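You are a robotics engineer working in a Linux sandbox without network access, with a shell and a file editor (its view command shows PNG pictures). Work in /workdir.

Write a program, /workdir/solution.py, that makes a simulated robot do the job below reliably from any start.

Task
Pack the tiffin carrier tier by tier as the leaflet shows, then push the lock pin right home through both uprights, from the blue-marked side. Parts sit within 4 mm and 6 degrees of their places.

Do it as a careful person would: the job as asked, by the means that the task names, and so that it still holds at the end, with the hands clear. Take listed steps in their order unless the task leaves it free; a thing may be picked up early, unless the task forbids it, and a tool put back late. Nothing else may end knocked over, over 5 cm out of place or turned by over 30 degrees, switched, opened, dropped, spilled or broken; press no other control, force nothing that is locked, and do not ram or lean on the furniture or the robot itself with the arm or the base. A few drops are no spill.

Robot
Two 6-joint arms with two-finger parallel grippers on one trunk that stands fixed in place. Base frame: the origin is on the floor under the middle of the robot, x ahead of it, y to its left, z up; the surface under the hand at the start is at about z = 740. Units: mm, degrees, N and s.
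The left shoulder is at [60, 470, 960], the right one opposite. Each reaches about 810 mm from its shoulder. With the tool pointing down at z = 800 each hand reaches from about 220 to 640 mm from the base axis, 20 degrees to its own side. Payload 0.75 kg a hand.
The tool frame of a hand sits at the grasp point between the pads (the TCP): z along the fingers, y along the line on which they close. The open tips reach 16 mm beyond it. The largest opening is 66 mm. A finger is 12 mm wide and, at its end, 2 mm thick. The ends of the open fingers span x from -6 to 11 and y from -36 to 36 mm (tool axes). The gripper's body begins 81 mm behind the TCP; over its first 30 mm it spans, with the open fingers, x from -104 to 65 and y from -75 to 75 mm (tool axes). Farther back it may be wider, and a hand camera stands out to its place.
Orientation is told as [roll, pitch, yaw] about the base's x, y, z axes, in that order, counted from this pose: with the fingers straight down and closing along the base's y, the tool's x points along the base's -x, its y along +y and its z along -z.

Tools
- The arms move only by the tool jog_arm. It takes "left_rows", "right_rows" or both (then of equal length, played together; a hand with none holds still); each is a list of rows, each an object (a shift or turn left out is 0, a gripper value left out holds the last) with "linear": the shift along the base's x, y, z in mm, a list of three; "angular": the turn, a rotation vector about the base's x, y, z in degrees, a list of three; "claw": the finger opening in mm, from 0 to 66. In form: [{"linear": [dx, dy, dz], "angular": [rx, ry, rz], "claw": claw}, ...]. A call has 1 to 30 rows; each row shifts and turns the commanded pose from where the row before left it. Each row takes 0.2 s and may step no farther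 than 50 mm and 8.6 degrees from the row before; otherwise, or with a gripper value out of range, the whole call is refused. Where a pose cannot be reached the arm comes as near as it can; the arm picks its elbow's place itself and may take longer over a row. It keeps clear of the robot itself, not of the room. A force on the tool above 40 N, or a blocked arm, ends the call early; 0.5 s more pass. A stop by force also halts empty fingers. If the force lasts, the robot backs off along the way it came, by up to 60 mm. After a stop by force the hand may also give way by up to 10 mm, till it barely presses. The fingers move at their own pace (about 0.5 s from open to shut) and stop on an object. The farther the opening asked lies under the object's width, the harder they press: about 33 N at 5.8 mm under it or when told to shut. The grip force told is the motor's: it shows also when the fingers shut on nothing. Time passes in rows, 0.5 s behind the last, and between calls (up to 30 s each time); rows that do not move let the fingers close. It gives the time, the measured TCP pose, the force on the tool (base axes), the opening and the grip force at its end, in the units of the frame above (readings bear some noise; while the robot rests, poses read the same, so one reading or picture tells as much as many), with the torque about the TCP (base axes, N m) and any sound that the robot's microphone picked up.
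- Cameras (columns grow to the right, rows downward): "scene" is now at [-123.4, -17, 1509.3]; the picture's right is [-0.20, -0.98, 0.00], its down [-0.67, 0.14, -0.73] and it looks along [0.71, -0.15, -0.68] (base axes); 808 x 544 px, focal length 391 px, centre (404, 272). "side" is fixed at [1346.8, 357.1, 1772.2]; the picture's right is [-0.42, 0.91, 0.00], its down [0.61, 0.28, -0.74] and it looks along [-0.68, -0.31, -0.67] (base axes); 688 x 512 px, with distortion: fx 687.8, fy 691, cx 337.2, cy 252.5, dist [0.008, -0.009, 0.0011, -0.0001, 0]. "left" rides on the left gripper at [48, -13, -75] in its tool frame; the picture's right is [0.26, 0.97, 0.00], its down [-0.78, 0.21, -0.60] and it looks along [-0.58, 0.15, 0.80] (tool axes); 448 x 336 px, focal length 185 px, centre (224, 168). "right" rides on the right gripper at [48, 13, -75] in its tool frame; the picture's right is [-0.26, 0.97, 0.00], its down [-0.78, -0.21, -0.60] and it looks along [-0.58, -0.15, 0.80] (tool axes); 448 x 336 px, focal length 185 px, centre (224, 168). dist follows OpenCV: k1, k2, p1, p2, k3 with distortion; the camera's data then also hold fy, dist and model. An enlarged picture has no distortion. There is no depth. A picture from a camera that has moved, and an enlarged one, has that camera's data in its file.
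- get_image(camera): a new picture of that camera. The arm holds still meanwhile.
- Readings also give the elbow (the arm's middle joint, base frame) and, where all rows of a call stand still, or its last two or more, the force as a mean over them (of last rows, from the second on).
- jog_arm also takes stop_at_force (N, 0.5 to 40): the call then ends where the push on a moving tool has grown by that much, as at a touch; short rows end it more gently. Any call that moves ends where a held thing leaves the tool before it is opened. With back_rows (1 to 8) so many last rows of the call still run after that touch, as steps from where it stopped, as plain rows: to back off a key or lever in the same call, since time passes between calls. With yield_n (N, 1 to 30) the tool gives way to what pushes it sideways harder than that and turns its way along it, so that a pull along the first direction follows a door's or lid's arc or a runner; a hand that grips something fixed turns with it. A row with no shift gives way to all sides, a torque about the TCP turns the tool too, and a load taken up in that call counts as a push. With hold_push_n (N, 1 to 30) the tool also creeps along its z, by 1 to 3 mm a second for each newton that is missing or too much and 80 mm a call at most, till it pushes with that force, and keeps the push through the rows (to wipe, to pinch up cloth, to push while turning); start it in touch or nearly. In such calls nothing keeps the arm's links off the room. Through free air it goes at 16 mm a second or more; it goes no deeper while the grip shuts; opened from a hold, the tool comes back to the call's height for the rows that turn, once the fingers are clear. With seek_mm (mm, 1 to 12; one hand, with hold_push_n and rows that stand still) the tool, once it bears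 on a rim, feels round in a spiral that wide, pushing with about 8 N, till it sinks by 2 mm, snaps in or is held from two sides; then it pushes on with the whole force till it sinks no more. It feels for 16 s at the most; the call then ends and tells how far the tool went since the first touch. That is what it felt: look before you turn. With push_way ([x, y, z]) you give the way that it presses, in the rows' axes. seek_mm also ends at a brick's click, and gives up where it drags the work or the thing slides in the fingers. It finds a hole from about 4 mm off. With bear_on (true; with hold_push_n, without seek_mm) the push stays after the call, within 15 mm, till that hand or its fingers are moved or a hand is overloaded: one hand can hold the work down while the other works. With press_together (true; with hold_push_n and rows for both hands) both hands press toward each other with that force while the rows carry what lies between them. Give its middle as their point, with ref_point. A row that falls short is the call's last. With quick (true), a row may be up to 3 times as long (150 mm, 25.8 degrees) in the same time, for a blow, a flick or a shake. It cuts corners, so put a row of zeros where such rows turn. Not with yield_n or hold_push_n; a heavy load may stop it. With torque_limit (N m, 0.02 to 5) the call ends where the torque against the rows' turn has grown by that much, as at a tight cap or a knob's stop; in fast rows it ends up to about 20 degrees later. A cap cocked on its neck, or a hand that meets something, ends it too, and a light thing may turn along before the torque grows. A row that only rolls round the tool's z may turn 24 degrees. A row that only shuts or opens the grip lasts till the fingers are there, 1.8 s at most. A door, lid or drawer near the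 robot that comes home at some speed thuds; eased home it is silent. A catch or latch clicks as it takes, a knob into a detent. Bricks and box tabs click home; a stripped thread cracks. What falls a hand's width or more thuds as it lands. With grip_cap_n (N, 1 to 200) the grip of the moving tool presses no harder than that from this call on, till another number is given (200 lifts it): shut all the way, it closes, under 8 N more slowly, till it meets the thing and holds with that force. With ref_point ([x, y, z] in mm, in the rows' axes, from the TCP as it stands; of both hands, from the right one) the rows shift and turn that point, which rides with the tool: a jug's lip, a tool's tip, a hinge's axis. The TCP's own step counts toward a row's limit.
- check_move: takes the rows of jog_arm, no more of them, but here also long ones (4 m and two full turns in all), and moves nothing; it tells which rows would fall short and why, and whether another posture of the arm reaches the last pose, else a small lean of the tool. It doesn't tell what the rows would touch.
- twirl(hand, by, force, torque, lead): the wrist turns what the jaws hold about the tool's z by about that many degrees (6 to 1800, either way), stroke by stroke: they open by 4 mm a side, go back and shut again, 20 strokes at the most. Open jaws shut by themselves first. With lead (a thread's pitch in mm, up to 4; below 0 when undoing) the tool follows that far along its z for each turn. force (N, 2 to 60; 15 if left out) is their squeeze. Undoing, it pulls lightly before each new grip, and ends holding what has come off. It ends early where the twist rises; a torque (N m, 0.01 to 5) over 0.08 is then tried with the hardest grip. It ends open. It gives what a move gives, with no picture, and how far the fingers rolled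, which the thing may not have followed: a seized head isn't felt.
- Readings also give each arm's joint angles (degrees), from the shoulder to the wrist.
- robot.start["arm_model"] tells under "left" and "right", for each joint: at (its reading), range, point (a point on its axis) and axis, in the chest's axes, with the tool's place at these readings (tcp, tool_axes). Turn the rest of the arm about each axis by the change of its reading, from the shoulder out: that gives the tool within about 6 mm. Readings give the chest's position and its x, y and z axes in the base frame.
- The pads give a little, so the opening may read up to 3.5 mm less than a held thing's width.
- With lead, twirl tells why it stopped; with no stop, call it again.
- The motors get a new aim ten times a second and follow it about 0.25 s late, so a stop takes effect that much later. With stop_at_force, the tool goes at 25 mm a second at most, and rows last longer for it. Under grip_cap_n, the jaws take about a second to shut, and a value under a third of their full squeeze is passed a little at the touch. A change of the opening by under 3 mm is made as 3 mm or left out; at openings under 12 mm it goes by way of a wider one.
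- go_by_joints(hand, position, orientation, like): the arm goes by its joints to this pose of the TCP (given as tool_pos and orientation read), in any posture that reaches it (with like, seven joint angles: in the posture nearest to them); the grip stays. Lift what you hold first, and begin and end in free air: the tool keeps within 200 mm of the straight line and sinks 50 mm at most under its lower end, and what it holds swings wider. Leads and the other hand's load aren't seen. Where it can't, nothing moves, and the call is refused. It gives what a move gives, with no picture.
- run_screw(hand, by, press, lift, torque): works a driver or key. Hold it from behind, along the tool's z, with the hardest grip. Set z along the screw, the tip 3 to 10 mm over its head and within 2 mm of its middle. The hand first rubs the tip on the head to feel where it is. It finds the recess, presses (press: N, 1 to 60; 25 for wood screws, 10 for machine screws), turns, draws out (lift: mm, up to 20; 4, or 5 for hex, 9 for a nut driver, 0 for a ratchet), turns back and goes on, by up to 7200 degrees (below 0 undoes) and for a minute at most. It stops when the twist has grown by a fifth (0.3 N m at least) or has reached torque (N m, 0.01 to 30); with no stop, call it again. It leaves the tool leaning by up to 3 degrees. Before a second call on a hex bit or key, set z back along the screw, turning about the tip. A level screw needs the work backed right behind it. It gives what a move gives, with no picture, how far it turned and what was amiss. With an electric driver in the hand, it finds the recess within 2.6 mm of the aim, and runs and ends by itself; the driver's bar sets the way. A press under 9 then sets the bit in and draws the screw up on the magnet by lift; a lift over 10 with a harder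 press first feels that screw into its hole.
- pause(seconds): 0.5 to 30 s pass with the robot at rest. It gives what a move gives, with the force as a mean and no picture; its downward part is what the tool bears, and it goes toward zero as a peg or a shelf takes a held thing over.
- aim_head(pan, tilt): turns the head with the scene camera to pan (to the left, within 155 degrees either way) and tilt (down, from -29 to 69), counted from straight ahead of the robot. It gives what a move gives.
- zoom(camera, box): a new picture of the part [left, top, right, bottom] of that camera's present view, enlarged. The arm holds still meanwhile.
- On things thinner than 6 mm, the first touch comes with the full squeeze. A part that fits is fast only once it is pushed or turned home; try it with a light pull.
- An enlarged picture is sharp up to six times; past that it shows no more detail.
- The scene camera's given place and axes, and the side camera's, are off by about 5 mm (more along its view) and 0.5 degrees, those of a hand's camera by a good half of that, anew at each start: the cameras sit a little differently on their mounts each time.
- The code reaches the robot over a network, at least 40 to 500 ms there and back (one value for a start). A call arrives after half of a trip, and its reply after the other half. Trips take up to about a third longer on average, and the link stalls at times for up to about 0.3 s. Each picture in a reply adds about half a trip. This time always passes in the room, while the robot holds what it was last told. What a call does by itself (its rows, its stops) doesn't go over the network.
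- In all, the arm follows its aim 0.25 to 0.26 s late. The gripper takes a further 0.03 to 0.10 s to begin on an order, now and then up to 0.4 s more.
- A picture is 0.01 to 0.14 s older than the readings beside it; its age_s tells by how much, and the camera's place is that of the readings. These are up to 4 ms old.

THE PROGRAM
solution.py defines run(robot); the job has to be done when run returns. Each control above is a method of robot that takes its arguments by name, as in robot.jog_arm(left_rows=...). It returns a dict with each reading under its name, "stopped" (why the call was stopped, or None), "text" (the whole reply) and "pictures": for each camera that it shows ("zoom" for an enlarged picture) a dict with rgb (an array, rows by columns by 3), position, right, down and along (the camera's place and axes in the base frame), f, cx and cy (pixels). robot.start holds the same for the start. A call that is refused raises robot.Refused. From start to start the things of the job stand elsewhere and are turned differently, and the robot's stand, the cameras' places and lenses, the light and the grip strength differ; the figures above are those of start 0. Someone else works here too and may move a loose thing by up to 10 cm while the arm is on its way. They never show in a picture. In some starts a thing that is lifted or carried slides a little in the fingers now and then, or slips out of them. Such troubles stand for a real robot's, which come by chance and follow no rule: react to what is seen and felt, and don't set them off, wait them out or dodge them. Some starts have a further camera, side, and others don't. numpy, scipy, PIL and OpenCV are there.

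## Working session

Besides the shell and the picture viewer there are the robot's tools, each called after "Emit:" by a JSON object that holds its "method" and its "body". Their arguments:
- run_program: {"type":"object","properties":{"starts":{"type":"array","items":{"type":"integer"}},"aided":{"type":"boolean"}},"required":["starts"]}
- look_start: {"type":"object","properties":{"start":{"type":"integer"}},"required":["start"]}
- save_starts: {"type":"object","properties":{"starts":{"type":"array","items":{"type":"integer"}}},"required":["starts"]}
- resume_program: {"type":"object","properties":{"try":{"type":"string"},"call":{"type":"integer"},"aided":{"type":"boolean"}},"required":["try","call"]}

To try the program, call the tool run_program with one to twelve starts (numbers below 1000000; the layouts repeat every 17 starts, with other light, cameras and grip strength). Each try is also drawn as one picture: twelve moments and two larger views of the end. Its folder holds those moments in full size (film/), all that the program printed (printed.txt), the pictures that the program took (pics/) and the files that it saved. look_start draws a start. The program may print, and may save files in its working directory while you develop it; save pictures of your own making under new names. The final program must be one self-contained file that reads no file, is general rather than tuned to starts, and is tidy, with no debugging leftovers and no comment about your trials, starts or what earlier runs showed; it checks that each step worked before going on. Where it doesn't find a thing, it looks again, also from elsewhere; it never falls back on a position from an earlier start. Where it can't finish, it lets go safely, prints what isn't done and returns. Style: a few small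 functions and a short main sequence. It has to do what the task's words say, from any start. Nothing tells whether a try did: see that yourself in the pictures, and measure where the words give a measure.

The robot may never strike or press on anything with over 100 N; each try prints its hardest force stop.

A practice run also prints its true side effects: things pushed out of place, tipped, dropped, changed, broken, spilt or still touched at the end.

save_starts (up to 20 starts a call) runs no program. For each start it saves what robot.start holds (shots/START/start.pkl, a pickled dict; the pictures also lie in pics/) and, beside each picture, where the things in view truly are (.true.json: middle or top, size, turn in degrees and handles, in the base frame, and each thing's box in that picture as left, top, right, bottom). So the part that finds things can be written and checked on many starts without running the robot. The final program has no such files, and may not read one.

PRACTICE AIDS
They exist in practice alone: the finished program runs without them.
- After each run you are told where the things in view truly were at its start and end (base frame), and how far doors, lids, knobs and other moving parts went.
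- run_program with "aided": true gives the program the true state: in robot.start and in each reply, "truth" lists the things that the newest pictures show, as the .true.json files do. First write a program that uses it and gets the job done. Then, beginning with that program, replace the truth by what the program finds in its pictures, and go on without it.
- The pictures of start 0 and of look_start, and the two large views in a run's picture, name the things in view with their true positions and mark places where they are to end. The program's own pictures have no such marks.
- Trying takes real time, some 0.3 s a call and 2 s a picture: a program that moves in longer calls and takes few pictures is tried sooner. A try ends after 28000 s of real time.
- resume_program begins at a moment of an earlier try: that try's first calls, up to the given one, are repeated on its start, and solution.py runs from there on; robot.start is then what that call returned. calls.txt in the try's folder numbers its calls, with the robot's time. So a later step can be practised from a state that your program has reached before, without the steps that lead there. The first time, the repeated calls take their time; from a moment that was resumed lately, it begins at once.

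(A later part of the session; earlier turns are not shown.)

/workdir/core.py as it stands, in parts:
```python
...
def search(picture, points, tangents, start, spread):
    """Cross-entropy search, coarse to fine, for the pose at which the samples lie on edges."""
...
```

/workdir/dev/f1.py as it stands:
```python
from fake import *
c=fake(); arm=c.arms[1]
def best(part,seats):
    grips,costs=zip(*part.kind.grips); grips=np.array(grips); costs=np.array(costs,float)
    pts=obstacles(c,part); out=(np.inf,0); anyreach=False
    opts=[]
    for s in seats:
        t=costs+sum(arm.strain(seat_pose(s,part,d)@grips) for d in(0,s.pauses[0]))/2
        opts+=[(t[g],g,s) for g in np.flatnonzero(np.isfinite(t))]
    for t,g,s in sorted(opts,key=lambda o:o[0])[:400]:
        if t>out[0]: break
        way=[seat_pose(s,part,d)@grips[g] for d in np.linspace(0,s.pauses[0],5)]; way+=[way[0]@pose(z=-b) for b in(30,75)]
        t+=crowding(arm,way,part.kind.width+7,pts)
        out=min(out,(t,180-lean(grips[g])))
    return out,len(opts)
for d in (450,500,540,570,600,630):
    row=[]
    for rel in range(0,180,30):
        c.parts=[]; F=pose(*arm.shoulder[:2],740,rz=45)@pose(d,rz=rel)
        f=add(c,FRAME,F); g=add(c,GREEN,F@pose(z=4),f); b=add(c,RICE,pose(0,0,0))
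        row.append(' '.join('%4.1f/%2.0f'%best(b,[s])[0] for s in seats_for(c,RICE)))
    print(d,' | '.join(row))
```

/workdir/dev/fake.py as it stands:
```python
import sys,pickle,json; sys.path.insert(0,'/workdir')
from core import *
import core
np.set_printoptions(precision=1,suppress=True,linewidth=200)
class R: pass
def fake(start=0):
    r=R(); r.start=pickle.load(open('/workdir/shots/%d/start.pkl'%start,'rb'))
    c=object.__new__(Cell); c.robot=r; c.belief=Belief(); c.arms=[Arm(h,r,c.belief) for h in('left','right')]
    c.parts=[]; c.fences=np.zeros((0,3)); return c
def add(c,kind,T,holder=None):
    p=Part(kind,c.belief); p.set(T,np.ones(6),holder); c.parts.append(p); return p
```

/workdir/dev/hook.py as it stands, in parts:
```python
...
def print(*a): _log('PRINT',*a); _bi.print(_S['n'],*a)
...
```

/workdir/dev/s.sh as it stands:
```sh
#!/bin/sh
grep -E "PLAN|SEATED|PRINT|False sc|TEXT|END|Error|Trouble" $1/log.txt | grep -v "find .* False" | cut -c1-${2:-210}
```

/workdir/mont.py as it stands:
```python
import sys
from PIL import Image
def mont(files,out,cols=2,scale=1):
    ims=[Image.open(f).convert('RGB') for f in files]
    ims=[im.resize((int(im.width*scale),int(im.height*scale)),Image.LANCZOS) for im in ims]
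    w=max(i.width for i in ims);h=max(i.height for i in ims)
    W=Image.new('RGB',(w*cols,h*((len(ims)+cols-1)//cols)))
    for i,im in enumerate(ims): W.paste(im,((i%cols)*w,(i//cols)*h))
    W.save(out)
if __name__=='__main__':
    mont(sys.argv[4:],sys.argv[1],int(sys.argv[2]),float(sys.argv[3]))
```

View /tmp/a.png

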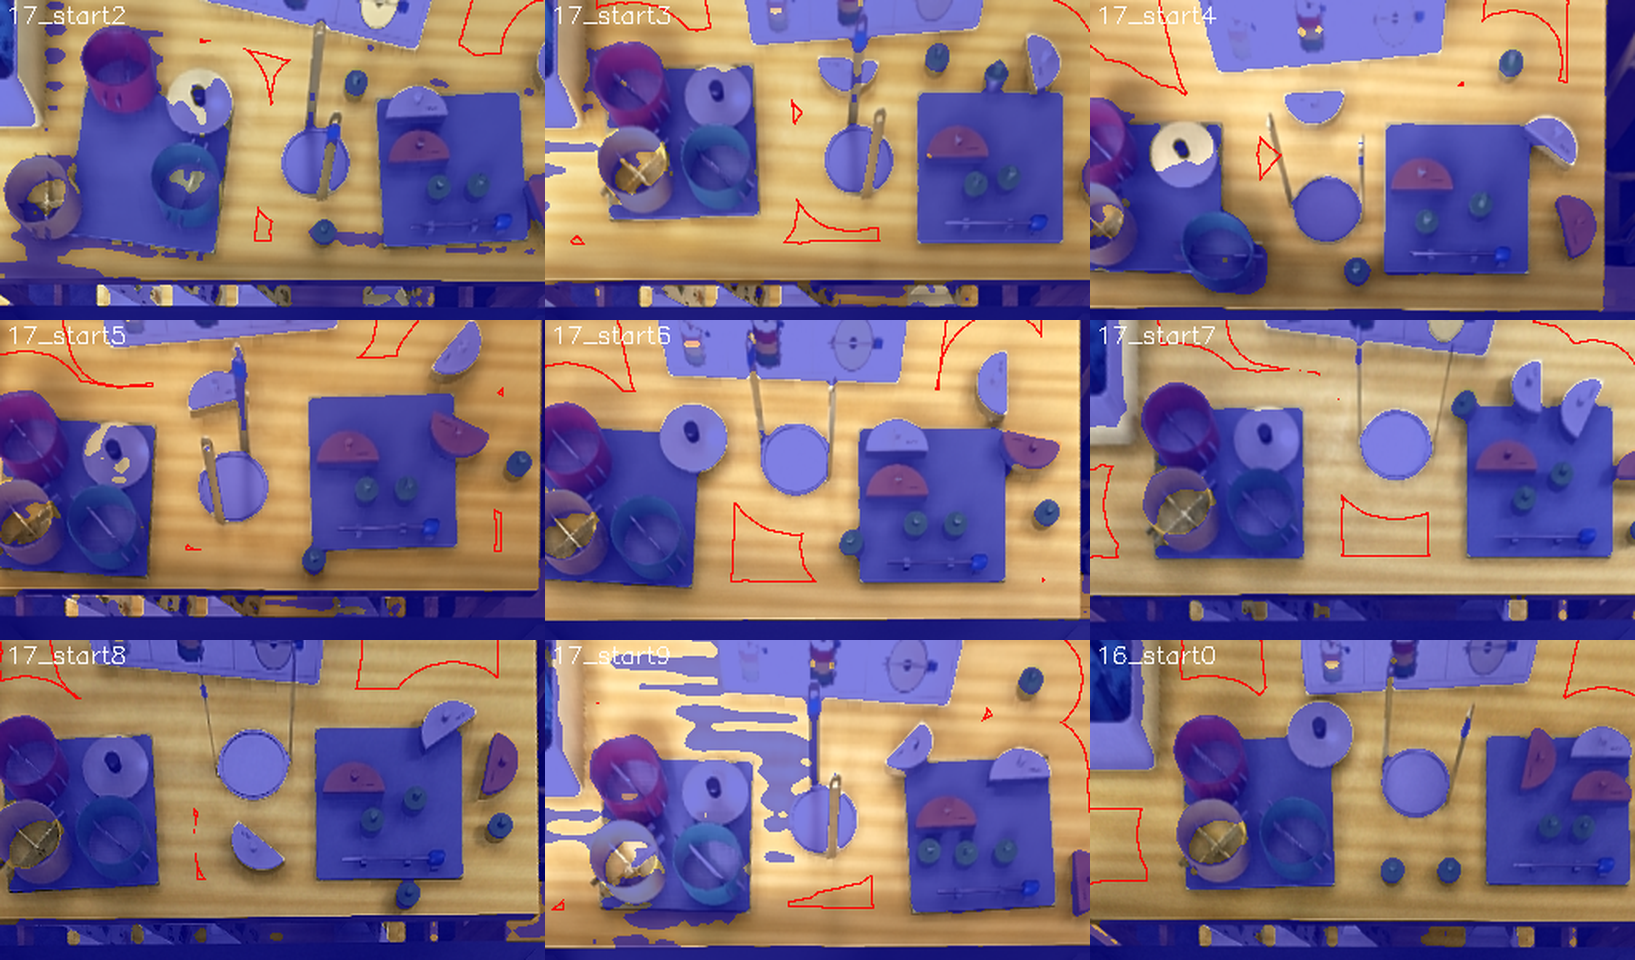

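```bash
cd /workdir/dev && python3 f1.py; cd ..; dev/s.sh runs/017_start7 200 | head -40; dev/s.sh runs/017_start6 200 | head -40
```

```text
450  1.3/12  1.3/12 |  1.3/12  1.2/12 |  1.2/12  1.2/12 |  1.2/12  1.2/12 |  1.2/12  1.2/12 |  1.3/12  1.2/12
500  1.3/12  1.3/12 |  1.3/12  1.6/ 0 |  1.2/12  1.6/ 0 |  1.2/12  1.7/ 0 |  1.2/12  1.6/ 0 |  1.3/12  1.6/ 0
540  1.9/12  1.9/12 |  1.3/12  3.2/ 0 |  1.2/12  8.1/45 |  1.2/12  inf/ 0 |  1.2/12  8.1/45 |  1.3/12  3.2/ 0
570  7.6/24  7.6/24 |  1.7/12  7.3/45 |  1.2/12  7.7/45 |  1.2/12  inf/ 0 |  1.2/12  7.7/45 |  1.7/12  7.3/45
600  inf/ 0  inf/ 0 |  6.0/24  7.3/45 |  1.7/12  7.3/45 |  1.4/12  inf/ 0 |  1.7/12  7.3/45 |  6.0/24  7.3/45
630  inf/ 0  inf/ 0 |  7.9/24  inf/ 0 |  5.1/24  7.0/45 |  4.8/24  inf/ 0 |  5.1/24  7.0/45 |  7.9/24  inf/ 0
 21   22 PLAN frame 326 ('7.2', 'right', 'lean 30', array([547.2, -60.6, 739.8]), array([358., -30., 740.]), '-150', '3.1')
 26   54    right/frame False sc 0.47 0.47 n 255 d [ 10.3 -14.1  -8.   -0.8   1.2   0.6] err [ 0.1 -6.5  0.3] h-0.9 l0.1/0
 26   54 PRINT Looking again: the frame is not under the hand
 43   65 PLAN frame 327 ('7.2', 'right', 'lean 30', array([548.1, -60.7, 739.8]), array([358., -30., 740.]), '-150', '3.1')
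 53   98 PLAN frame 327 ('4.8', 'right', 'lean 30', array([542.3, -64.3, 750.6]), array([358., -30., 740.]), '-150', '3.1')
 56  106    right/frame False sc 0.33 0.27 n 112 d [  9.6   3.5  -7.7  -7.1  -2.5 -11.8] err [ 10.1 -18.4  -1.8] h-1.1 l1.1/16
 57  106    right/frame False sc 0.44 0.36 n 226 d [ -1.7 -40.5  10.  -12.   -1.6 -11.5] err [ 10.1 -18.4  -0.8] h-1.1 l1.1/16
 58  106 PRINT Looking again: the right arm cannot reach that far
 75  118 PLAN frame 676 ('6.6', 'right', 'lean 14', array([583.7, -71. , 761.8]), array([346., -54., 740.]), '-135', '3.7')
 86  152 PRINT Looking again: the right arm cannot reach that far
103  163 PLAN frame 0 None
103  163 PLAN green tier 2 ('0.6', 'left', 'lean 0', array([402.6, 181.5, 747.4]), array([345.9, -53.2, 743.1]), '-135', '0.0')
114  196 PLAN green tier 2 ('0.3', 'left', 'lean 0', array([402.2, 182.6, 768.2]), array([345. , -52.7, 743. ]), '-135', '0.0')
155  246 SEATED green tier True [-1.   1.6  0.6  0.7  0.3 -0.1] TRUE [([349.0, -51.0, 829.0], -135.0, 0, [740.0, 919.0]), ([351.0, -52.0, 769.0], -135.0, 1, [743.0, 794.0])]
161  254 SEATED green tier True [-0.4  0.9  0.7  0.3 -0.2 -0.3] TRUE [([349.0, -51.0, 829.0], -135.0, 0, [740.0, 919.0]), ([350.0, -51.0, 768.0], -135.0, 0, [744.0, 792.0])]
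161  254 PLAN rice box 2 ('1.6', 'right', 'lean 0', array([ 590.6, -383.9,  754.7]), array([331.5, -38. , 749.5]), '45', '0.0')
173  286 PLAN rice box 2 ('1.5', 'right', 'lean 1', array([ 592.5, -386.4,  771.5]), array([331.3, -38.1, 749.5]), '45', '0.0')
185  308 SEATED rice box True [ 1.8 -0.   1.   0.8  0.  -0.6] TRUE [([349.0, -51.0, 829.0], -135.0, 0, [740.0, 919.0]), ([331.0, -28.0, 767.0], 45.0, 0, [750.0, 784.0])]
191  316 SEATED rice box True [ 1.8 -0.1  0.7  0.5 -0.5  0.2] TRUE [([349.0, -51.0, 829.0], -135.0, 0, [740.0, 919.0]), ([331.0, -28.0, 767.0], 45.0, 0, [750.0, 784.0])]
191  316 PLAN rice box 1 ('9.4', 'right', 'lean 45', array([ 624.3, -293.5,  751.8]), array([367.7, -74.1, 749.5]), '-136', '0.0')
202  339 PLAN rice box 1 ('2.7', 'right', 'lean 45', array([ 623.2, -293.9,  767.5]), array([367.6, -74.2, 749.5]), '-135', '0.0')
211  358    scene/rice box False sc 0.36 0.32 n 43 d [ 0.2  0.2  0.4  0.9 10.1 -3. ] err [-2.3 -2.7 -0.9] h1.3 l2.4/3
217  363    scene/rice box False sc 0.48 0.36 n 36 d [ 3.3 -5.7 -6.6 -4.2  0.3 -0.5] err [-2.  -3.6 -2.8] h1.1 l0.7/2
227  377    scene/green tier False sc 0.38 0.23 n 113 d [ 2.2  0.5  0.1 -4.1 -6.2  6. ] err [-2.5 -4.3  0.3] h-10.0 l8.7/0
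232  383    scene/green tier False sc 0.42 0.37 n 102 d [ 1.3  0.2 -0.1 -3.5 -5.2  5.1] err [-2.4 -4.5 -0.3] h-9.4 l7.5/0
232  383    scene/rice box False sc 0.45 0.43 n 69 d [-2.4  7.   3.6 13.6  6.4 -1.2] err [-1.1 -3.8  2.1] h0.1 l8.9/9
235  388    scene/green tier False sc 0.39 0.36 n 94 d [ 0.7  1.6  0.4 -1.3 -4.4  2.4] err [-2.6 -4.4 -0.3] h-9.1 l7.2/0
235  388 SEATED rice box False [-5.   4.5  6.2 -1.   0.9  0.7] TRUE [([353.0, -50.0, 829.0], -134.0, 0, [740.0, 919.0]), ([372.0, -71.0, 773.0], -141.0, 18, [747.0, 800.0]), ([333.0, -26.0, 767.0], 42
240  393    scene/rice box False sc 0.37 0.32 n 70 d [-0.8  5.1  0.7  4.8 -0.5 -1.3] err [ 3.4 -5.5  1.7] h0.5 l5.7/16
252  406    scene/rice box False sc 0.31 0.26 n 55 d [-2.2 10.8  2.4 19.4 -1.9 -2.2] err [ -7.5 -11.8   0.1] h-6.7 l0.4/18
255  412    scene/green tier False sc 0.34 0.31 n 89 d [ 8.3 -3.6 -0.7  6.3 -2.2  7.2] err [15.4 -3.4 -5.7] h-0.6 l13.7/0
255  412    scene/rice box False sc 0.30 0.27 n 44 d [ 0.4  1.8  1.3  1.4 -0.3 -0.9] err [ -4.4 -14.2  -2. ] h-10.4 l4.6/29
255  412 SEATED rice box False [16.3 -8.7 17.3 15.2  2.9 -4.5] TRUE [([370.0, -37.0, 829.0], -128.0, 0, [740.0, 919.0]), ([395.0, -51.0, 776.0], -123.0, 29, [748.0, 804.0]), ([348.0, -16.0, 767.0], 50
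262  420 PRINT Looking again: the right arm cannot reach that far
278  438 PLAN rice box 1 None
278  438 PLAN rice box 1 None
278  438 PLAN rice box 1 ('2.3', 'right', 'lean 12', array([ 637.4, -310.5,  784.5]), array([416. , -56.5, 742.1]), '-133', '0.0')
278  438 PLAN rice box 60 None
278  438 PRINT Looking again: there is no way to move the rice box
291  438 PLAN rice box 1 None
 22   22 PLAN chutney pot 688 ('1.3', 'right', 'lean 0', array([348.4, -72.7, 743.8]), array([ 478., -462.,  740.]), '-120', '1.0')
 34   76 PLAN chutney pot 688 ('1.0', 'right', 'lean 2', array([347.4, -74.6, 767.9]), array([ 478., -462.,  740.]), '-135', '1.0')
 64  116    scene/lock pin False sc 0.54 0.48 n 148 d [ 0.6  1.8  2.6  0.4 -0.3  0.4] err [ 14.8  -5.1 -24.9] h-8.0 l15.8/90
 66  116 PLAN frame 341 ('4.3', 'left', 'lean 30', array([509.7,  34. , 739.8]), array([310.,   6., 740.]), '-105', '0.0')
 77  159 PLAN frame 341 ('1.4', 'left', 'lean 30', array([504.6,  34.7, 753.5]), array([310.,  18., 740.]), '-105', '0.4')
107  197 PLAN frame 0 None
107  197 PLAN green tier 2 ('0.1', 'left', 'lean 0', array([343., 288., 749.]), array([310. ,  16.7, 744. ]), '-105', '0.0')
117  234 PLAN green tier 2 ('0.0', 'left', 'lean 1', array([344.7, 287.8, 772.8]), array([310.1,  16.7, 744. ]), '-105', '0.0')
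131  260    scene/frame False sc 0.49 0.49 n 117 d [-0.2  0.9 -0.   0.   0.1 -0.2] err [-3.4  2.3  0.5] h0.3 l0.1/0
131  260 SEATED green tier True [-1.3  2.   0.   0.5  0.1 -0.4] TRUE [([314.0, 14.0, 829.0], -105.0, 0, [740.0, 919.0]), ([315.0, 15.0, 769.0], -105.0, 1, [743.0, 794.0])]
137  271 SEATED green tier True [-0.7  0.6 -0.6 -0.1 -0.1 -0.2] TRUE [([314.0, 14.0, 829.0], -105.0, 0, [740.0, 919.0]), ([314.0, 15.0, 768.0], -105.0, 0, [744.0, 792.0])]
137  271 PLAN rice box 2 ('3.4', 'right', 'lean 0', array([ 525.9, -146.8,  753.7]), array([337.9,  10.2, 749.3]), '-105', '0.0')
149  309 PLAN rice box 2 ('3.0', 'right', 'lean 0', array([ 527.5, -149.1,  769.3]), array([338.3,  10. , 749.3]), '-105', '0.0')
151  315 PRINT Looking again: the right arm cannot reach that far
166  322 PLAN rice box 2 None
166  322 PLAN rice box 2 ('1.2', 'left', 'lean 12', array([ 532.3, -148.6,  779.2]), array([287.7,  23.2, 749.4]), '75', '0.0')
166  322 PLAN rice box 2 ('1.6', 'right', 'lean 12', array([ 532.3, -148.6,  779.2]), array([287.7,  23.2, 749.4]), '75', '0.0')
166  322 PLAN rice box 537 ('2.2', 'right', 'lean 3', array([ 532.3, -148.6,  779.2]), array([ 298., -426.,  740.]), '-105', '2.2')
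170  353 TEXT ['stopped in row 3 (right hand): the held thing left the tool; the commanded pose is now the measured one']
171  354 PRINT Looking again: the right arm was stopped: stopped in row 3 (right hand): the held thing left the tool; the commanded pose is now the measured one
191  363 PLAN rice box 2 ('7.9', 'right', 'lean 0', array([ 631.3, -323.1,  744.3]), array([338.2,  10. , 749.3]), '-105', '0.0')
202  413 PLAN rice box 2 ('5.0', 'right', 'lean 1', array([ 634.8, -321.4,  764.2]), array([338.4,   9.9, 749.3]), '-105', '0.0')
215  441 SEATED rice box True [-0.4  0.3  1.2  0.4 -0.3 -0.8] TRUE [([314.0, 14.0, 829.0], -105.0, 0, [740.0, 919.0]), ([344.0, 8.0, 767.0], -105.0, 0, [750.0, 784.0])]
221  452 SEATED rice box True [-1.2  0.2  1.7  0.7  0.2  0. ] TRUE [([314.0, 14.0, 829.0], -105.0, 0, [740.0, 919.0]), ([344.0, 8.0, 767.0], -105.0, 0, [750.0, 784.0])]
221  452 PRINT Looking again: no rice box is in sight
240  466 PRINT Looking again: no rice box is in sight
257  466 PRINT Looking again: no rice box is in sight
270  466 PLAN rice box 1 ('1.7', 'right', 'lean 12', array([ 284.9, -438.7,  748. ]), array([287.9,  23.1, 749.8]), '75', '0.0')
279  546 PLAN rice box 1 ('0.9', 'right', 'lean 12', array([ 289.5, -441.2,  768.9]), array([288. ,  22.9, 749.8]), '76', '0.0')
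288  567    scene/frame False sc 0.49 0.49 n 126 d [ 0.1  0.   0.  -0.2 -0.1  0.1] err [-1.9  1.7  0.4] h0.6 l0.2/0
306  589    scene/frame False sc 0.39 0.38 n 113 d [ 0.3  0.6  0.   0.1 -0.2 -8.5] err [-1.9  1.9  0.4] h0.6 l0.1/0
306  589 PRINT Looking again: the frame is not where it was expected
    raise Trouble('out of tries')
<run_path>.Trouble: out of tries
321  606 END real 459 cpu 111
```

```bash
cd /workdir && awk '$1>=21 && $1<=103' runs/017_start7/log.txt | grep -v -E "room|scene/(red|yellow|green|lid|curry|rice|chut|lock)|find" | cut -c1-180; python3 mont.py /tmp/a.png 3 0.8 runs/017_start7/o00{26,49,53,56,57}.jpg runs/017_start7/o0212.jpg 2>&1 | tail -1; ls runs/017_start7/o00[2-5]* runs/017_start7/o02[0-3]* | tr '\n' ' ' | sed 's/runs.017_start7.//g'
```

```text
 21   22 PLAN frame 326 ('7.2', 'right', 'lean 30', array([547.2, -60.6, 739.8]), array([358., -30., 740.]), '-150', '3.1')
 21   22 PICK frame
 21   22 PARK
 23   53  move right 38 to [ 500.5 -122.4  962.2] miss [ 1.3 -0.4 -2. ] [0.1 0.4 0.3] q [ 47.  31.  69. -27.  66.  65.] F [-8.1, -9.3, -2.4]
 24   54  claw 19 18.7
 25   54    fingers True sc 0.91 n 74 d [ 2.1  3.6 -4.3  0.1 -0.  -0.2] 
 26   54    right/frame False sc 0.47 0.47 n 255 d [ 10.3 -14.1  -8.   -0.8   1.2   0.6] err [ 0.1 -6.5  0.3] h-0.9 l0.1/0
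 26   54 PRINT Looking again: the frame is not under the hand
 26   54 REGROUP
 26   54 PARK
 26   54 PARK
 28   65  move right 38 to [ 207.1 -599.3 1089.2] miss [-2.9  0.7 -0.8] [ 0.2 -0.2  0. ] q [-41. -37. 118.   0.  90.  -1.] F [4.4, -2.0, 3.7]
 29   65    scene/frame True sc 0.79 n 429 d [ 0.  -0.9 -0.6  0.1  0.1  0.4] err [ 1.  -6.5  0.3] h-0.5 l0.1/0
 43   65 PLAN frame 327 ('7.2', 'right', 'lean 30', array([548.1, -60.7, 739.8]), array([358., -30., 740.]), '-150', '3.1')
 43   65 PICK frame
 43   65 PARK
 45   88  move right 38 to [ 500.4 -119.7  960.6] miss [-0.1  2.6 -3.5] [ 0.1 -0.  -0.1] q [ 47.  31.  69. -28.  65.  65.] F [-8.4, -9.4, -2.1]
 46   89  claw 19 18.7
 47   89    right/frame True sc 0.86 0.43 n 206 d [10.3 -2.5  6.2 -2.7  1.2  2.9] err [ 0.3 -4.7  0.3] h-0.5 l0.1/0
 48   92  move right 5 to [ 519.1 -123.4  929.6] miss [-0.4  0.3  0.1] [ 0.1  0.5 -0. ] q [ 47.  35.  67. -30.  61.  64.] F [-8.5, -7.8, -0.1]
 49   92    right/frame True sc 0.77 n 191 d [ 0.4 -0.1 -0.7 -0.2  0.1 -0.1] err [ 0.2 -4.6  0.3] h-0.5 l0.1/0
 50   94  move right 5 to [ 537.8 -126.7  899.2] miss [ 1.2 -0.1 -0. ] [ 0.3 -0.1  0.1] q [ 45.  40.  66. -31.  58.  65.] F [-9.4, -8.4, 0.8]
 51   95  claw 0 2.5
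 52   98  move right 6 to [ 537.3 -129.1  911.8] miss [ -1.8  -2.7 -12.6] [ 0.7  1.1 -0.8] q [ 45.  39.  65. -30.  61.  62.] F [1.4, 1.8, -9.5]
 53   98    right/frame True sc 0.80 n 118 d [-0.6 -0.7 -0.4 -0.5  0.6 -0.5] err [-0.4 -3.7  0.1] h-0.8 l1.8/2
 53   98 PLAN frame 327 ('4.8', 'right', 'lean 30', array([542.3, -64.3, 750.6]), array([358., -30., 740.]), '-150', '3.1')
 53   98 PUT frame
 55  106  move right 31 to [417.7   8.5 924.8] miss [ 2.  -0.2  0.8] [ 0.6  0.8 -0.3] q [ 46.  50.  42.  26.  80. -79.] F [-2.8, -2.3, -2.3]
 56  106    right/frame False sc 0.33 0.27 n 112 d [  9.6   3.5  -7.7  -7.1  -2.5 -11.8] err [ 10.1 -18.4  -1.8] h-1.1 l1.1/16
 57  106    right/frame False sc 0.44 0.36 n 226 d [ -1.7 -40.5  10.  -12.   -1.6 -11.5] err [ 10.1 -18.4  -0.8] h-1.1 l1.1/16
 58  106    scene/frame True sc 0.80 0.48 n 325 d [ -1.6 -41.4   2.3 -16.9   0.7   1.5] err [ 3.2 -5.2 -2.5] h0.3 l16.1/16
 58  106 LINE_UP frame 25 3
 58  106 PRINT Looking again: the right arm cannot reach that far
 58  106 REGROUP
 59  106    right/frame True sc 0.82 n 199 d [-0.5 -8.1  2.3 -0.3  0.  -1.4] err [ 1.7 -3.3 -1.4] h-0.8 l15.6/16
 59  106 PARK
 59  106 PARK
 61  118  move right 31 to [ 536.1 -128.5  918. ] miss [-1.7 -1.7 -6.4] [0.3 0.9 0.2] q [ 45.  38.  64. -30.  61.  62.] F [11.7, 12.0, -5.6]
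 75  118 PLAN frame 676 ('6.6', 'right', 'lean 14', array([583.7, -71. , 761.8]), array([346., -54., 740.]), '-135', '3.7')
 75  118 PUT frame
 77  139  move right 32 to [390.7   0.  925.7] miss [0.4 0.2 2.2] [ 0.6  0.3 -0. ] q [ 52.  52.  33.  11.  93. -84.] F [11.6, 14.2, -1.4]
 78  139    right/frame True sc 0.77 n 187 d [-0.   4.2 -1.2  2.2 -0.1  0.4] err [ 0.8 -2.  -1.1] h-0.1 l2.7/2
 78  139 LINE_UP frame 25 3
 79  141  move right 2 to [392.7  -3.  922.5] miss [ 1.4 -1.6 -2. ] [0.  0.4 0.2] q [ 51.  52.  34.  13.  92. -85.] F [5.6, 8.4, -4.5]
 80  142  move right 1 to [391.4  -1.  923.1] miss [ 0.1  0.4 -1.4] [0.2 0.  0.1] q [ 51.  52.  34.  13.  92. -85.] F [0.0, -0.7, -3.7]
 81  142    right/frame True sc 0.80 n 186 d [-0.   0.3  0.1  0.1  0.   0. ] err [ 0.7 -2.5 -1.5] h-0.1 l0.2/1
 82  142    scene/frame True sc 0.80 n 345 d [ 0.9  2.2  1.3 -0.6  0.3  0.6] err [ 1.7 -4.  -2.2] h0.5 l0.7/1
 83  146  move right 12 to [390.2  -0.1 898.9] miss [-0.6  0.3  2.4] [ 0.4  0.1 -0.2] q [ 51.  52.  39.  13.  87. -85.] F [6.2, 7.6, 3.5]
 83  146 LET_GO frame
 84  148  claw 10 9.2
 85  150  move right 6 to [393.5  -3.9 922.4] miss [0.5 0.4 4.8] [ 0.2 -0.2  0.1] q [ 51.  52.  34.  13.  92. -85.] F [-9.5, -10.9, -3.1]
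 86  152  claw 23 23.1
 86  152 PRINT Looking again: the right arm cannot reach that far
 86  152 REGROUP
 86  152 PARK
 86  152 PARK
 88  163  move right 45 to [ 210.7 -599.1 1093. ] miss [0.4 1.6 3.5] [ 0.1 -0.7  0.1] q [-38. -38. 117.  -3.  89.   0.] F [3.0, -1.8, 3.6]
 89  163    scene/frame True sc 0.82 n 398 d [-2.3 -0.4 -0.1  0.  -0.3 -0.1] err [ 0.8 -4.9 -0.4] h0.2 l0.2/0
103  163 PLAN frame 0 None
103  163 PLAN green tier 2 ('0.6', 'left', 'lean 0', array([402.6, 181.5, 747.4]), array([345.9, -53.2, 743.1]), '-135', '0.0')
103  163 PICK green tier
103  163 PARK
FileNotFoundError: [Errno 2] No such file or directory: 'runs/017_start7/o0212.jpg'
o0020.jpg o0021.jpg o0025.jpg o0026.jpg o0029.jpg o0030.jpg o0031.jpg o0032.jpg o0033.jpg o0034.jpg o0035.jpg o0036.jpg o0037.jpg o0038.jpg o0039.jpg o0040.jpg o0041.jpg o0042.jpg o0047.jpg o0049.jpg o0053.jpg o0056.jpg o0057.jpg o0058.jpg o0059.jpg o0202.jpg o0205.jpg o0207.jpg o0208.jpg o0210.jpg o0211.jpg o0213.jpg o0214.jpg o0216.jpg o0217.jpg o0220.jpg o0221.jpg o0223.jpg o0224.jpg o0226.jpg o0227.jpg o0231.jpg o0232.jpg o0234.jpg o0235.jpg o0239.jpg 
```

```bash
cd /workdir && awk '$1>=166 && $1<=270' runs/017_start6/log.txt | grep -E "move|find|rice|claw" | cut -c1-170; grep -A3 -B12 "not in the hand" runs/017_start5/log.txt | cut -c1-170 | head -30
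```

```text
166  322 PLAN rice box 2 None
166  322 PLAN rice box 2 ('1.2', 'left', 'lean 12', array([ 532.3, -148.6,  779.2]), array([287.7,  23.2, 749.4]), '75', '0.0')
166  322 PLAN rice box 2 ('1.6', 'right', 'lean 12', array([ 532.3, -148.6,  779.2]), array([287.7,  23.2, 749.4]), '75', '0.0')
166  322 PLAN rice box 537 ('2.2', 'right', 'lean 3', array([ 532.3, -148.6,  779.2]), array([ 298., -426.,  740.]), '-105', '2.2')
166  322 PUT rice box
168  350  move right 47 to [ 302.  -423.8  802.9] miss [ 1.4 -1.4 -0.7] [0.5 0.3 0.6] q [ 14.   5. 143.  -6.  33. -36.] F [2.2, -0.3, 2.6]
169  350    right/rice box True sc 0.87 0.55 n 93 d [ 4.5 -1.7  0.2  0.6  3.   6.3] err [0.9 1.7 0.4] h-0.2 l2.7/3
169  350 LINE_UP rice box 25 3
172  356  claw 25 25.0
173  363  move right 29 to [ 208.5 -599.1 1090.5] miss [-1.5  0.9  0.5] [-0.  -0.3 -0.1] q [-43. -38. 118.   0.  88.  -1.] F [0.9, 1.2, -4.9]
180  363    scene/rice box True sc 0.76 n 146 d [ 0.1 -0.1 -0.1 -0.   0.  -0. ] err [-4.7  6.   4.3] h0.6 l0.1/0
187  363    find rice box [ 286.8 -441.5] False sc 0.52 0.51 0.42 n 152 d [-4.6 -5.5 10.5 25.9 -3.8  3.9] 
188  363    find rice box [513.1 585.7] False sc 0.33 0.33 0.32 n 156 d [ -0.1 -45.6  -7.5 -11.6  15.6  13.7] 
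189  363    find rice box [ 663.4 -116.3] False sc 0.46 0.43 0.42 n 155 d [-23.3  12.    3.   17.1  15.6 -14.4] 
190  363    find rice box [ 513.9 -115.5] False sc 0.41 0.29 0.25 n 151 d [ 12.5 -10.1  -2.2   6.5  -7.6  -0.1] 
191  363    find rice box [516.7 657.1] False sc 0.30 0.24 0.16 n 164 d [ 1.1  1.5 -0.3 29.2 -0.2  0.3] 
191  363 PLAN rice box 2 ('7.9', 'right', 'lean 0', array([ 631.3, -323.1,  744.3]), array([338.2,  10. , 749.3]), '-105', '0.0')
191  363 PICK rice box
193  401  move right 48 to [ 627.6 -321.   854.2] miss [-1.7  1.  -5. ] [-0.2  0.3 -0.3] q [  15.   56.   38.   -1.   84. -135.] F [6.9, 1.5, 2.5]
194  403  claw 31 31.0
195  403    right/rice box True sc 0.87 n 136 d [ 3.2 -1.1 -3.3  0.8  0.2 -0.4] err [-2.6  5.   2.5] h0.5 l0.4/0
196  405  move right 5 to [ 631.6 -323.8  817.6] miss [ 0.2 -0.5  0.3] [-0.2 -0.   0.1] q [  14.   60.   38.    0.   80. -135.] F [-5.1, -0.3, 2.5]
197  405    right/rice box True sc 0.80 n 123 d [ 0.5 -0.  -0.3 -0.3  0.   0. ] err [-2.3  5.   2.3] h0.5 l0.3/0
198  408  move right 5 to [ 629.4 -322.7  779. ] miss [-2.2  0.3 -3.1] [-0.4 -0.4  0.1] q [  14.   63.   40.    0.   76. -135.] F [-17.9, -5.1, 1.8]
199  410  move right 1 to [ 632.2 -321.9  781.9] miss [ 0.6  1.  -0.2] [0.2 0.1 0.1] q [  14.   62.   40.    0.   75. -135.] F [-0.7, -1.0, -4.8]
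200  411  claw 0 13.8
201  413  move right 5 to [ 632.9 -320.8  804.7] miss [-0.8 -0.  -3.8] [-0.4 -0.4 -0. ] q [  14.   61.   38.    0.   79. -135.] F [-0.1, -0.3, -6.8]
202  413    right/rice box True sc 0.78 n 101 d [ 0.6  2.8  0.3 -0.2  0.4  0.5] err [-1.   4.7  1.2] h0.0 l0.8/1
202  413 PLAN rice box 2 ('5.0', 'right', 'lean 1', array([ 634.8, -321.4,  764.2]), array([338.4,   9.9, 749.3]), '-105', '0.0')
202  413 PUT rice box
204  427  move right 51 to [340.3   8.9 975.1] miss [ 1.3 -1.3  4.3] [-0.  -0.3  0.3] q [60. 47. 33. -1. 99. 16.] F [-10.9, -17.5, -7.1]
205  427    right/rice box True sc 0.83 n 102 d [ 0.1 -0.1  0.1 -0.1 -0.2 -0.1] err [-2.4  1.3  1.6] h-0.1 l0.1/1
205  427 LINE_UP rice box 181.0 2
206  429  move right 1 to [338.6  11.1 969. ] miss [-0.8  0.4 -2.1] [-0.3  0.2 -0.3] q [60. 48. 33. -1. 99. 16.] F [3.7, 6.0, 2.3]
207  429    right/rice box True sc 0.82 n 101 d [ 0.  -0.   0.1  0.   0.  -0. ] err [-2.   2.   1.3] h-0.2 l0.5/1
208  429    scene/rice box True sc 0.85 n 102 d [ 0.2 -0.3  0.6 -0.5  0.4  0.3] err [-2.   1.9  1.5] h0.0 l0.9/1
208  429 LINE_UP rice box 22 1.2
209  436  move right 20 to [339.6  12.  815.8] miss [0.5 1.5 3.3] [ 0.2 -0.1 -0.1] q [60. 51. 56. -2. 72. 17.] F [1.1, 0.4, 2.9]
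210  437  move right 1 to [339.8  10.8 811.3] miss [ 0.7  0.2 -1. ] [-0.   0.4  0.2] q [60. 52. 56. -1. 72. 17.] F [-3.2, -2.2, 1.4]
211  437    right/rice box True sc 0.80 n 102 d [ 0.1 -0.1  0.2  0.4  0.2  0.1] err [-2.3  1.4  1.1] h0.3 l0.3/1
212  437    scene/rice box True sc 0.80 n 86 d [ 0.2 -0.8 -0.1 -0.4  0.1  0.3] err [-2.5  2.4  2. ] h0.4 l0.4/1
213  441  move right 10 to [339.6  12.  791.6] miss [0.1 1.1 3.9] [-0.  -0.4  0.2] q [60. 53. 57. -2. 69. 17.] F [2.4, 2.0, 5.1]
214  441    right/rice box True sc 0.84 n 100 d [-0.   0.6 -0.3  0.4 -0.4 -0.2] err [-1.6  2.   0.6] h0.1 l0.4/0
215  441    scene/rice box True sc 0.77 n 75 d [-0.3  0.2  0.2 -0.2 -0.1  0.3] err [-1.8  1.9  0.8] h-0.1 l0.4/0
215  441 SEATED rice box True [-0.4  0.3  1.2  0.4 -0.3 -0.8] TRUE [([314.0, 14.0, 829.0], -105.0, 0, [740.0, 919.0]), ([344.0, 8.0, 767.0], -105.0, 0, [750.0, 784.0])]
215  441 LET_GO rice box green tier
216  445  claw 22 21.8
217  448  move right 6 to [338.3  12.7 810.5] miss [-0.9  0.1 -0.5] [ 0.2 -0.1 -0. ] q [61. 51. 56. -2. 71. 18.] F [1.1, -0.7, -5.6]
218  450  claw 35 34.6
219  452  move right 6 to [338.8  14.3 868.4] miss [ 0.5 -0.6 -0. ] [-0.   0.1 -0.3] q [61. 48. 51. -2. 80. 17.] F [-0.3, -1.0, -4.9]
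220  452    right/rice box True sc 0.93 n 134 d [0.2 0.7 0.3 2.2 0.1 1. ] err [-2.1  2.   0.6] h-0.2 l2.4/0
221  452    scene/rice box True sc 0.85 n 143 d [-0.4 -0.4  1.  -2.   0.4  0.3] err [-2.1  2.4  1.4] h0.3 l0.6/0
221  452 SEATED rice box True [-1.2  0.2  1.7  0.7  0.2  0. ] TRUE [([314.0, 14.0, 829.0], -105.0, 0, [740.0, 919.0]), ([344.0, 8.0, 767.0], -105.0, 0, [750.0, 784.0])]
221  452 PRINT Looking again: no rice box is in sight
223  466  move right 53 to [ 209.1 -600.4 1093.1] miss [-1.  -0.5  2.3] [-0.3 -0.9 -0.1] q [-43. -38. 117.   0.  88.  -1.] F [1.6, -3.1, 5.2]
236  466    find rice box [ 287.1 -441.1] False sc 0.51 0.40 0.33 n 150 d [-1.9 -4.7  9.4 25.3 -9.2  1.6] 
237  466    find rice box [513.1 585.5] False sc 0.32 0.32 0.31 n 157 d [ 18.9  -2.2  -6.6  -0.7 -13.9  18.6] 
238  466    find rice box [ 663.3 -116.4] False sc 0.46 0.43 0.40 n 155 d [-23.   12.4   2.6  16.9  15.6 -14.5] 
239  466    find rice box [516.7 657.1] False sc 0.37 0.30 0.29 n 150 d [ 11.3  53.3   8.7  -2.5   9.1 -21.1] 
240  466    find rice box [671.7 145.3] False sc 0.41 0.39 0.38 n 162 d [-24.6  54.2   0.4 -18.6   6.5   4.4] 
240  466 PRINT Looking again: no rice box is in sight
253  466    find rice box [ 287.3 -440.7] False sc 0.52 0.47 0.33 n 153 d [-1.7 -4.2  9.2 26.  -8.6  1.9] 
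254  466    find rice box [513.1 585.5] False sc 0.32 0.32 0.32 n 154 d [ 11.3 -12.2  -4.6  -2.8  -6.4  -5.1] 
255  466    find rice box [ 663.3 -116.4] False sc 0.44 0.42 0.39 n 150 d [-21.5 -12.2   1.2  13.1  -3.7  22.8] 
256  466    find rice box [516.7 657.1] False sc 0.54 0.31 0.30 n 166 d [ 11.7  25.6  16.6 -40.  -23.7   0.2] 
257  466    find rice box [671.7 145.3] False sc 0.45 0.44 0.39 n 163 d [-41.7 -49.8  11.8  -8.1 -13.5 -18.5] 
257  466 PRINT Looking again: no rice box is in sight
270  466    find rice box [ 287.3 -440.7] True sc 0.67 0.50 0.32 n 153 d [ -3.   -3.1   4.6   0.4   0.1 -22.4] err [-3.3  7.1  8. ] h1.1 l0.2/0
270  466 PLAN rice box 1 ('1.7', 'right', 'lean 12', array([ 284.9, -438.7,  748. ]), array([287.9,  23.1, 749.8]), '75', '0.0')
270  466 PICK rice box
742 1083   room 22
744 1096  move left 42 to [349.7  16.4 982.7] miss [ 1.   2.  -0.3] [ 0.2 -0.2  0.4] q [-57.  27.  66.  -1.  75.   7.] F [-6.1, 10.0, -2.5]
745 1097  claw 42 41.9
746 1097    left/lid True sc 0.89 n 162 d [ 1.9  1.5 -2.2 -0.4 -0.2 -0.1] err [ 1.3 -3.1  4.7] h0.0 l0.8/0
747 1099  move left 6 to [355.3   8.5 943.2] miss [1.  0.9 0.4] [-0.1  0.  -0.2] q [-57.  31.  69.  -1.  69.   7.] F [0.3, -1.3, 3.2]
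748 1099    left/lid True sc 0.85 n 144 d [ 0.3  0.1 -0.6 -0.1 -0.  -0. ] err [ 1.4 -3.1  4.5] h0.0 l0.8/0
749 1101  move left 5 to [359.8   2.  908.2] miss [ 1.5  0.9 -0.1] [-0.3  0.3 -0.2] q [-57.  34.  70.  -1.  65.   7.] F [0.4, -1.1, 3.6]
750 1102  move left 1 to [358.    2.  905.3] miss [-0.3  1.  -3.2] [0.  0.4 0.3] q [-57.  34.  70.  -1.  64.   7.] F [6.4, -8.6, -2.5]
751 1102  move left 1 to [358.4  -0.3 911.3] miss [ 0.2 -1.3  2.9] [ 0.1 -0.7 -0.3] q [-57.  33.  70.  -1.  64.   7.] F [3.3, -3.9, -3.5]
752 1103  move left 1 to [358.1   0.5 912.3] miss [-0.1 -0.5  3.8] [-0.2 -0.3  0.2] q [-57.  33.  70.  -1.  64.   7.] F [-2.5, 3.4, 1.7]
753 1104  claw 0 0.0
754 1107  move left 11 to [356.6  -0.5 965. ] miss [-1.4  0.3 -3.5] [-0.   0.8  0. ] q [-57.  32.  62.  -1.  74.   7.] F [1.0, 0.0, -5.0]
754 1107 PRINT Looking again: the lid is not in the hand
754 1107 REGROUP
755 1109  claw 36 35.9
755 1109 PARK
```

```bash
cd /workdir && cat > dev/acc.py <<'E'
import sys,glob,re,numpy as np,ast
np.set_printoptions(precision=1,suppress=True,linewidth=200)
from collections import defaultdict
S=defaultdict(list)
for run in sys.argv[1:]:
  for d in sorted(glob.glob('/workdir/runs/%s_*'%run)):
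    rel=False
    for l in open(d+'/log.txt'):
        if 'LET_GO' in l: rel=True
        if 'PICK' in l: rel=False
        m=re.search(r'SEATED (.*?) (True|False) \[(.*?)\] TRUE (.*)',l)
        if not m or not rel: continue
        rel=False; k=m[1]; est=np.array(m[3].split(),float); T=ast.literal_eval(m[4])
        if len(T)<2: continue
        f=T[0]; a=np.radians(f[1]); R=np.array([[np.cos(a),np.sin(a)],[-np.sin(a),np.cos(a)]]); worst=0
        for t in T[1:]:
            p=R@(np.array(t[0][:2])-f[0][:2])
            nom=np.sign(p)*24 if 'pot' in k else np.array([0,np.sign(p[1])*29.2]) if 'box' in k else np.array([5.5,0]) if 'pin' in k else np.zeros(2)
            e=np.linalg.norm(p-nom); worst=max(worst,e)
        S[k].append((worst,np.linalg.norm(est[:2]),est[2]))
        if worst>2.9 or m[2]=='False' and k!='lid': print(d[14:],k,m[2],est,'true worst %.1f'%worst)
for k,v in S.items():
    v=np.array(v); print('%-12s n=%d true mean %.1f max %.1f | est mean %.1f max %.1f | z mean %.1f sd %.1f'%(k,len(v),v[:,0].mean(),v[:,0].max(),v[:,1].mean(),v[:,1].max(),v[:,2].mean(),v[:,2].std()))
E
python3 dev/acc.py 016 017; grep -B22 "pot is not seated" runs/017_start8/log.txt | cut -c1-260 | grep -v room
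```

```text
016_start0 chutney pot False [-0.6  3.7  0.3 -0.2  1.1 -0.1] true worst 3.6
016_start0 chutney pot True [1.5 0.3 0.8 0.6 1.3 0.3] true worst 3.9
016_start0 chutney pot True [-0.7 -0.1  0.4  1.1  0.1  0.9] true worst 3.9
016_start0 lid False [ 2.1 -1.6  1.3 -0.8 -3.   0. ] true worst 4.2
016_start1 chutney pot True [ 0.7  0.8  0.2 -0.5  0.8  0.1] true worst 3.4
016_start1 chutney pot True [ 1.9  1.4  0.  -0.   0.5 -0.2] true worst 3.2
016_start1 lid True [ 0.2 -1.9  0.   0.5 -0.4 -0.6] true worst 3.2
017_start4 chutney pot True [0.5 1.7 0.  0.  0.3 0.4] true worst 3.6
017_start4 chutney pot True [-1.5  0.4 -0.1  0.5 -0.2  0.9] true worst 3.1
017_start4 curry box True [-2.1 -1.2  1.2 -0.9 -0.2  0.3] true worst 3.1
017_start5 lid False [ 1.3 -0.3  5.9  0.6 -2.2 -0.1] true worst 3.6
017_start5 lid False [ 0.4 -2.   3.5  0.3 -1.  -0.4] true worst 3.2
017_start5 lid False [ 0.4 -2.2  4.4  0.2 -1.1 -0.7] true worst 3.2
017_start7 rice box True [ 1.8 -0.1  0.7  0.5 -0.5  0.2] true worst 3.5
017_start8 chutney pot False [-0.8  4.   0.6  0.4 -0.3 -0.4] true worst 3.0
017_start8 lid False [ 0.1  0.3  4.   0.8 -0.6 -0.1] true worst 3.6
017_start8 lid False [ 0.3  1.1  3.6  1.2 -0.2 -0.3] true worst 4.5
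017_start8 lid False [-1.1  1.3  4.6  1.   0.2 -0.5] true worst 4.5
017_start8 lid False [-1.5  1.1  4.6  0.9  0.4  0. ] true worst 4.5
017_start9 yellow tier True [-2.9 -0.9  1.2 -0.1  1.1  0.1] true worst 3.0
017_start9 chutney pot True [-0.  -0.   0.4 -0.3 -0.4 -0.3] true worst 3.4
017_start9 chutney pot True [-0.1  0.3 -0.2 -0.1  0.6 -0.3] true worst 3.1
017_start9 chutney pot True [-0.4  1.1  0.3  0.6  0.8  0.4] true worst 3.1
017_start9 lid False [ 0.8 -1.7  4.9  0.  -0.9 -0.1] true worst 3.6
green tier   n=9 true mean 0.9 max 2.0 | est mean 0.9 max 1.2 | z mean -0.1 sd 1.1
rice box     n=15 true mean 1.9 max 3.5 | est mean 1.6 max 2.1 | z mean 0.8 sd 0.5
yellow tier  n=6 true mean 1.5 max 3.0 | est mean 1.5 max 3.0 | z mean -0.1 sd 1.0
chutney pot  n=26 true mean 2.5 max 3.9 | est mean 1.6 max 4.1 | z mean 0.2 sd 0.3
red tier     n=6 true mean 1.4 max 2.2 | est mean 1.2 max 2.3 | z mean -0.6 sd 1.0
curry box    n=12 true mean 2.2 max 3.1 | est mean 1.7 max 2.4 | z mean 0.7 sd 0.6
lid          n=22 true mean 2.8 max 4.5 | est mean 1.4 max 2.6 | z mean 3.6 sd 1.4
lock pin     n=2 true mean 0.6 max 0.9 | est mean 1.3 max 1.5 | z mean -0.7 sd 0.3
314  493    scene/yellow tier True sc 0.85 n 214 d [-0.2 -0.  -0.2 -0.   0.  -0.1] err [-0.8  4.5  0.1] h0.3 l0.3/0
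314  493    scene/chutney pot True sc 0.74 n 52 d [ 0.3  0.2  0.   0.1  0.2 -0. ] err [-0.7  4.3  0.1] h-0.0 l0.1/0
315  497  move right 11 to [356.3  27.5 832.1] miss [-0.3  1.4  2.9] [-0.1 -0.3  0.3] q [59. 45. 64. -2. 60. 15.] F [0.3, 2.0, 3.3]
316  497    right/frame None sc 0.00 n 0 d [-0.  0.  0. -0. -0. -0.] err [-0.9  4.9  0.6] h0.4 l0.2/0
316  497    right/yellow tier True sc 0.76 n 112 d [0.1 0.1 0.1 0.  0.1 0.1] err [-0.7  4.6  0.1] h0.4 l0.3/0
316  497    right/chutney pot True sc 0.78 n 98 d [-0.3 -0.   0.3  0.   0.6 -0. ] err [-1.   4.6  0.6] h-0.0 l0.5/0
317  497    scene/frame True sc 0.82 n 157 d [-0.1  0.   0.1  0.   0.   0. ] err [-0.7  5.   0.6] h0.5 l0.2/0
317  497    scene/yellow tier True sc 0.86 n 190 d [-0.3 -0.1 -0.2 -0.   0.  -0.2] err [-0.8  4.6  0.1] h0.3 l0.3/0
317  497    scene/chutney pot True sc 0.86 n 48 d [-0.2  0.1 -0.1  0.2 -0.1 -0.2] err [-1.1  4.5  0.5] h-0.0 l0.6/0
317  497 SEATED chutney pot True [ 0.8  0.8  0.5  0.3  0.  -0.5] TRUE [([349.0, -10.0, 829.0], -150.0, 0, [740.0, 919.0]), ([382.0, -18.0, 810.0], -120.0, 0, [793.0, 827.0]), ([358.0, 23.0, 810.0], 47.0, 0, [793.0, 827.0])]
317  497 LET_GO chutney pot yellow tier
318  501  claw 22 22.4
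319  502  move right 6 to [352.8  23.7 849.5] miss [-1.  -1.1 -2.3] [-0.   0.4  0.4] q [59. 43. 64. -2. 62. 16.] F [7.4, 9.1, -3.5]
320  504  claw 35 35.2
321  506  move right 6 to [344.9  18.4 905.8] miss [0.3 1.2 1.2] [-0.1 -0.3  0.1] q [60. 38. 64. -2. 68. 16.] F [1.3, 0.2, -4.8]
322  506    right/frame True sc 0.93 n 55 d [ 0.  -0.3  0.1 -0.1  0.  -0.3] err [-0.9  5.   0.6] h0.1 l0.2/0
322  506    right/yellow tier True sc 0.84 n 206 d [-0.1  0.   0.2  0.1 -0.1  0.3] err [-0.9  4.6  0.1] h0.2 l0.3/0
322  506    right/chutney pot True sc 0.83 n 123 d [-1.9  2.9 -0.  -0.1 -0.5  0. ] err [-1.6  4.4  0.7] h0.0 l0.5/0
323  506    scene/frame True sc 0.81 n 157 d [-0.1  0.1  0.1  0.  -0.1  0.1] err [-0.8  4.9  0.6] h0.4 l0.2/0
323  506    scene/yellow tier True sc 0.86 n 250 d [-0.1  0.  -0.1 -0.  -0.  -0. ] err [-0.9  4.5  0.1] h0.3 l0.3/0
323  506    scene/chutney pot True sc 0.81 n 122 d [-0.1  0.2 -0.1  0.2  0.2  0. ] err [-1.6  4.5  0.6] h0.0 l0.6/0
323  506 SEATED chutney pot False [-0.8  4.   0.6  0.4 -0.3 -0.4] TRUE [([349.0, -10.0, 829.0], -150.0, 0, [740.0, 919.0]), ([382.0, -18.0, 810.0], -120.0, 0, [793.0, 827.0]), ([355.0, 24.0, 810.0], 44.0, 0, [793.0, 827.0])]
323  506 PRINT Looking again: the chutney pot is not seated
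```

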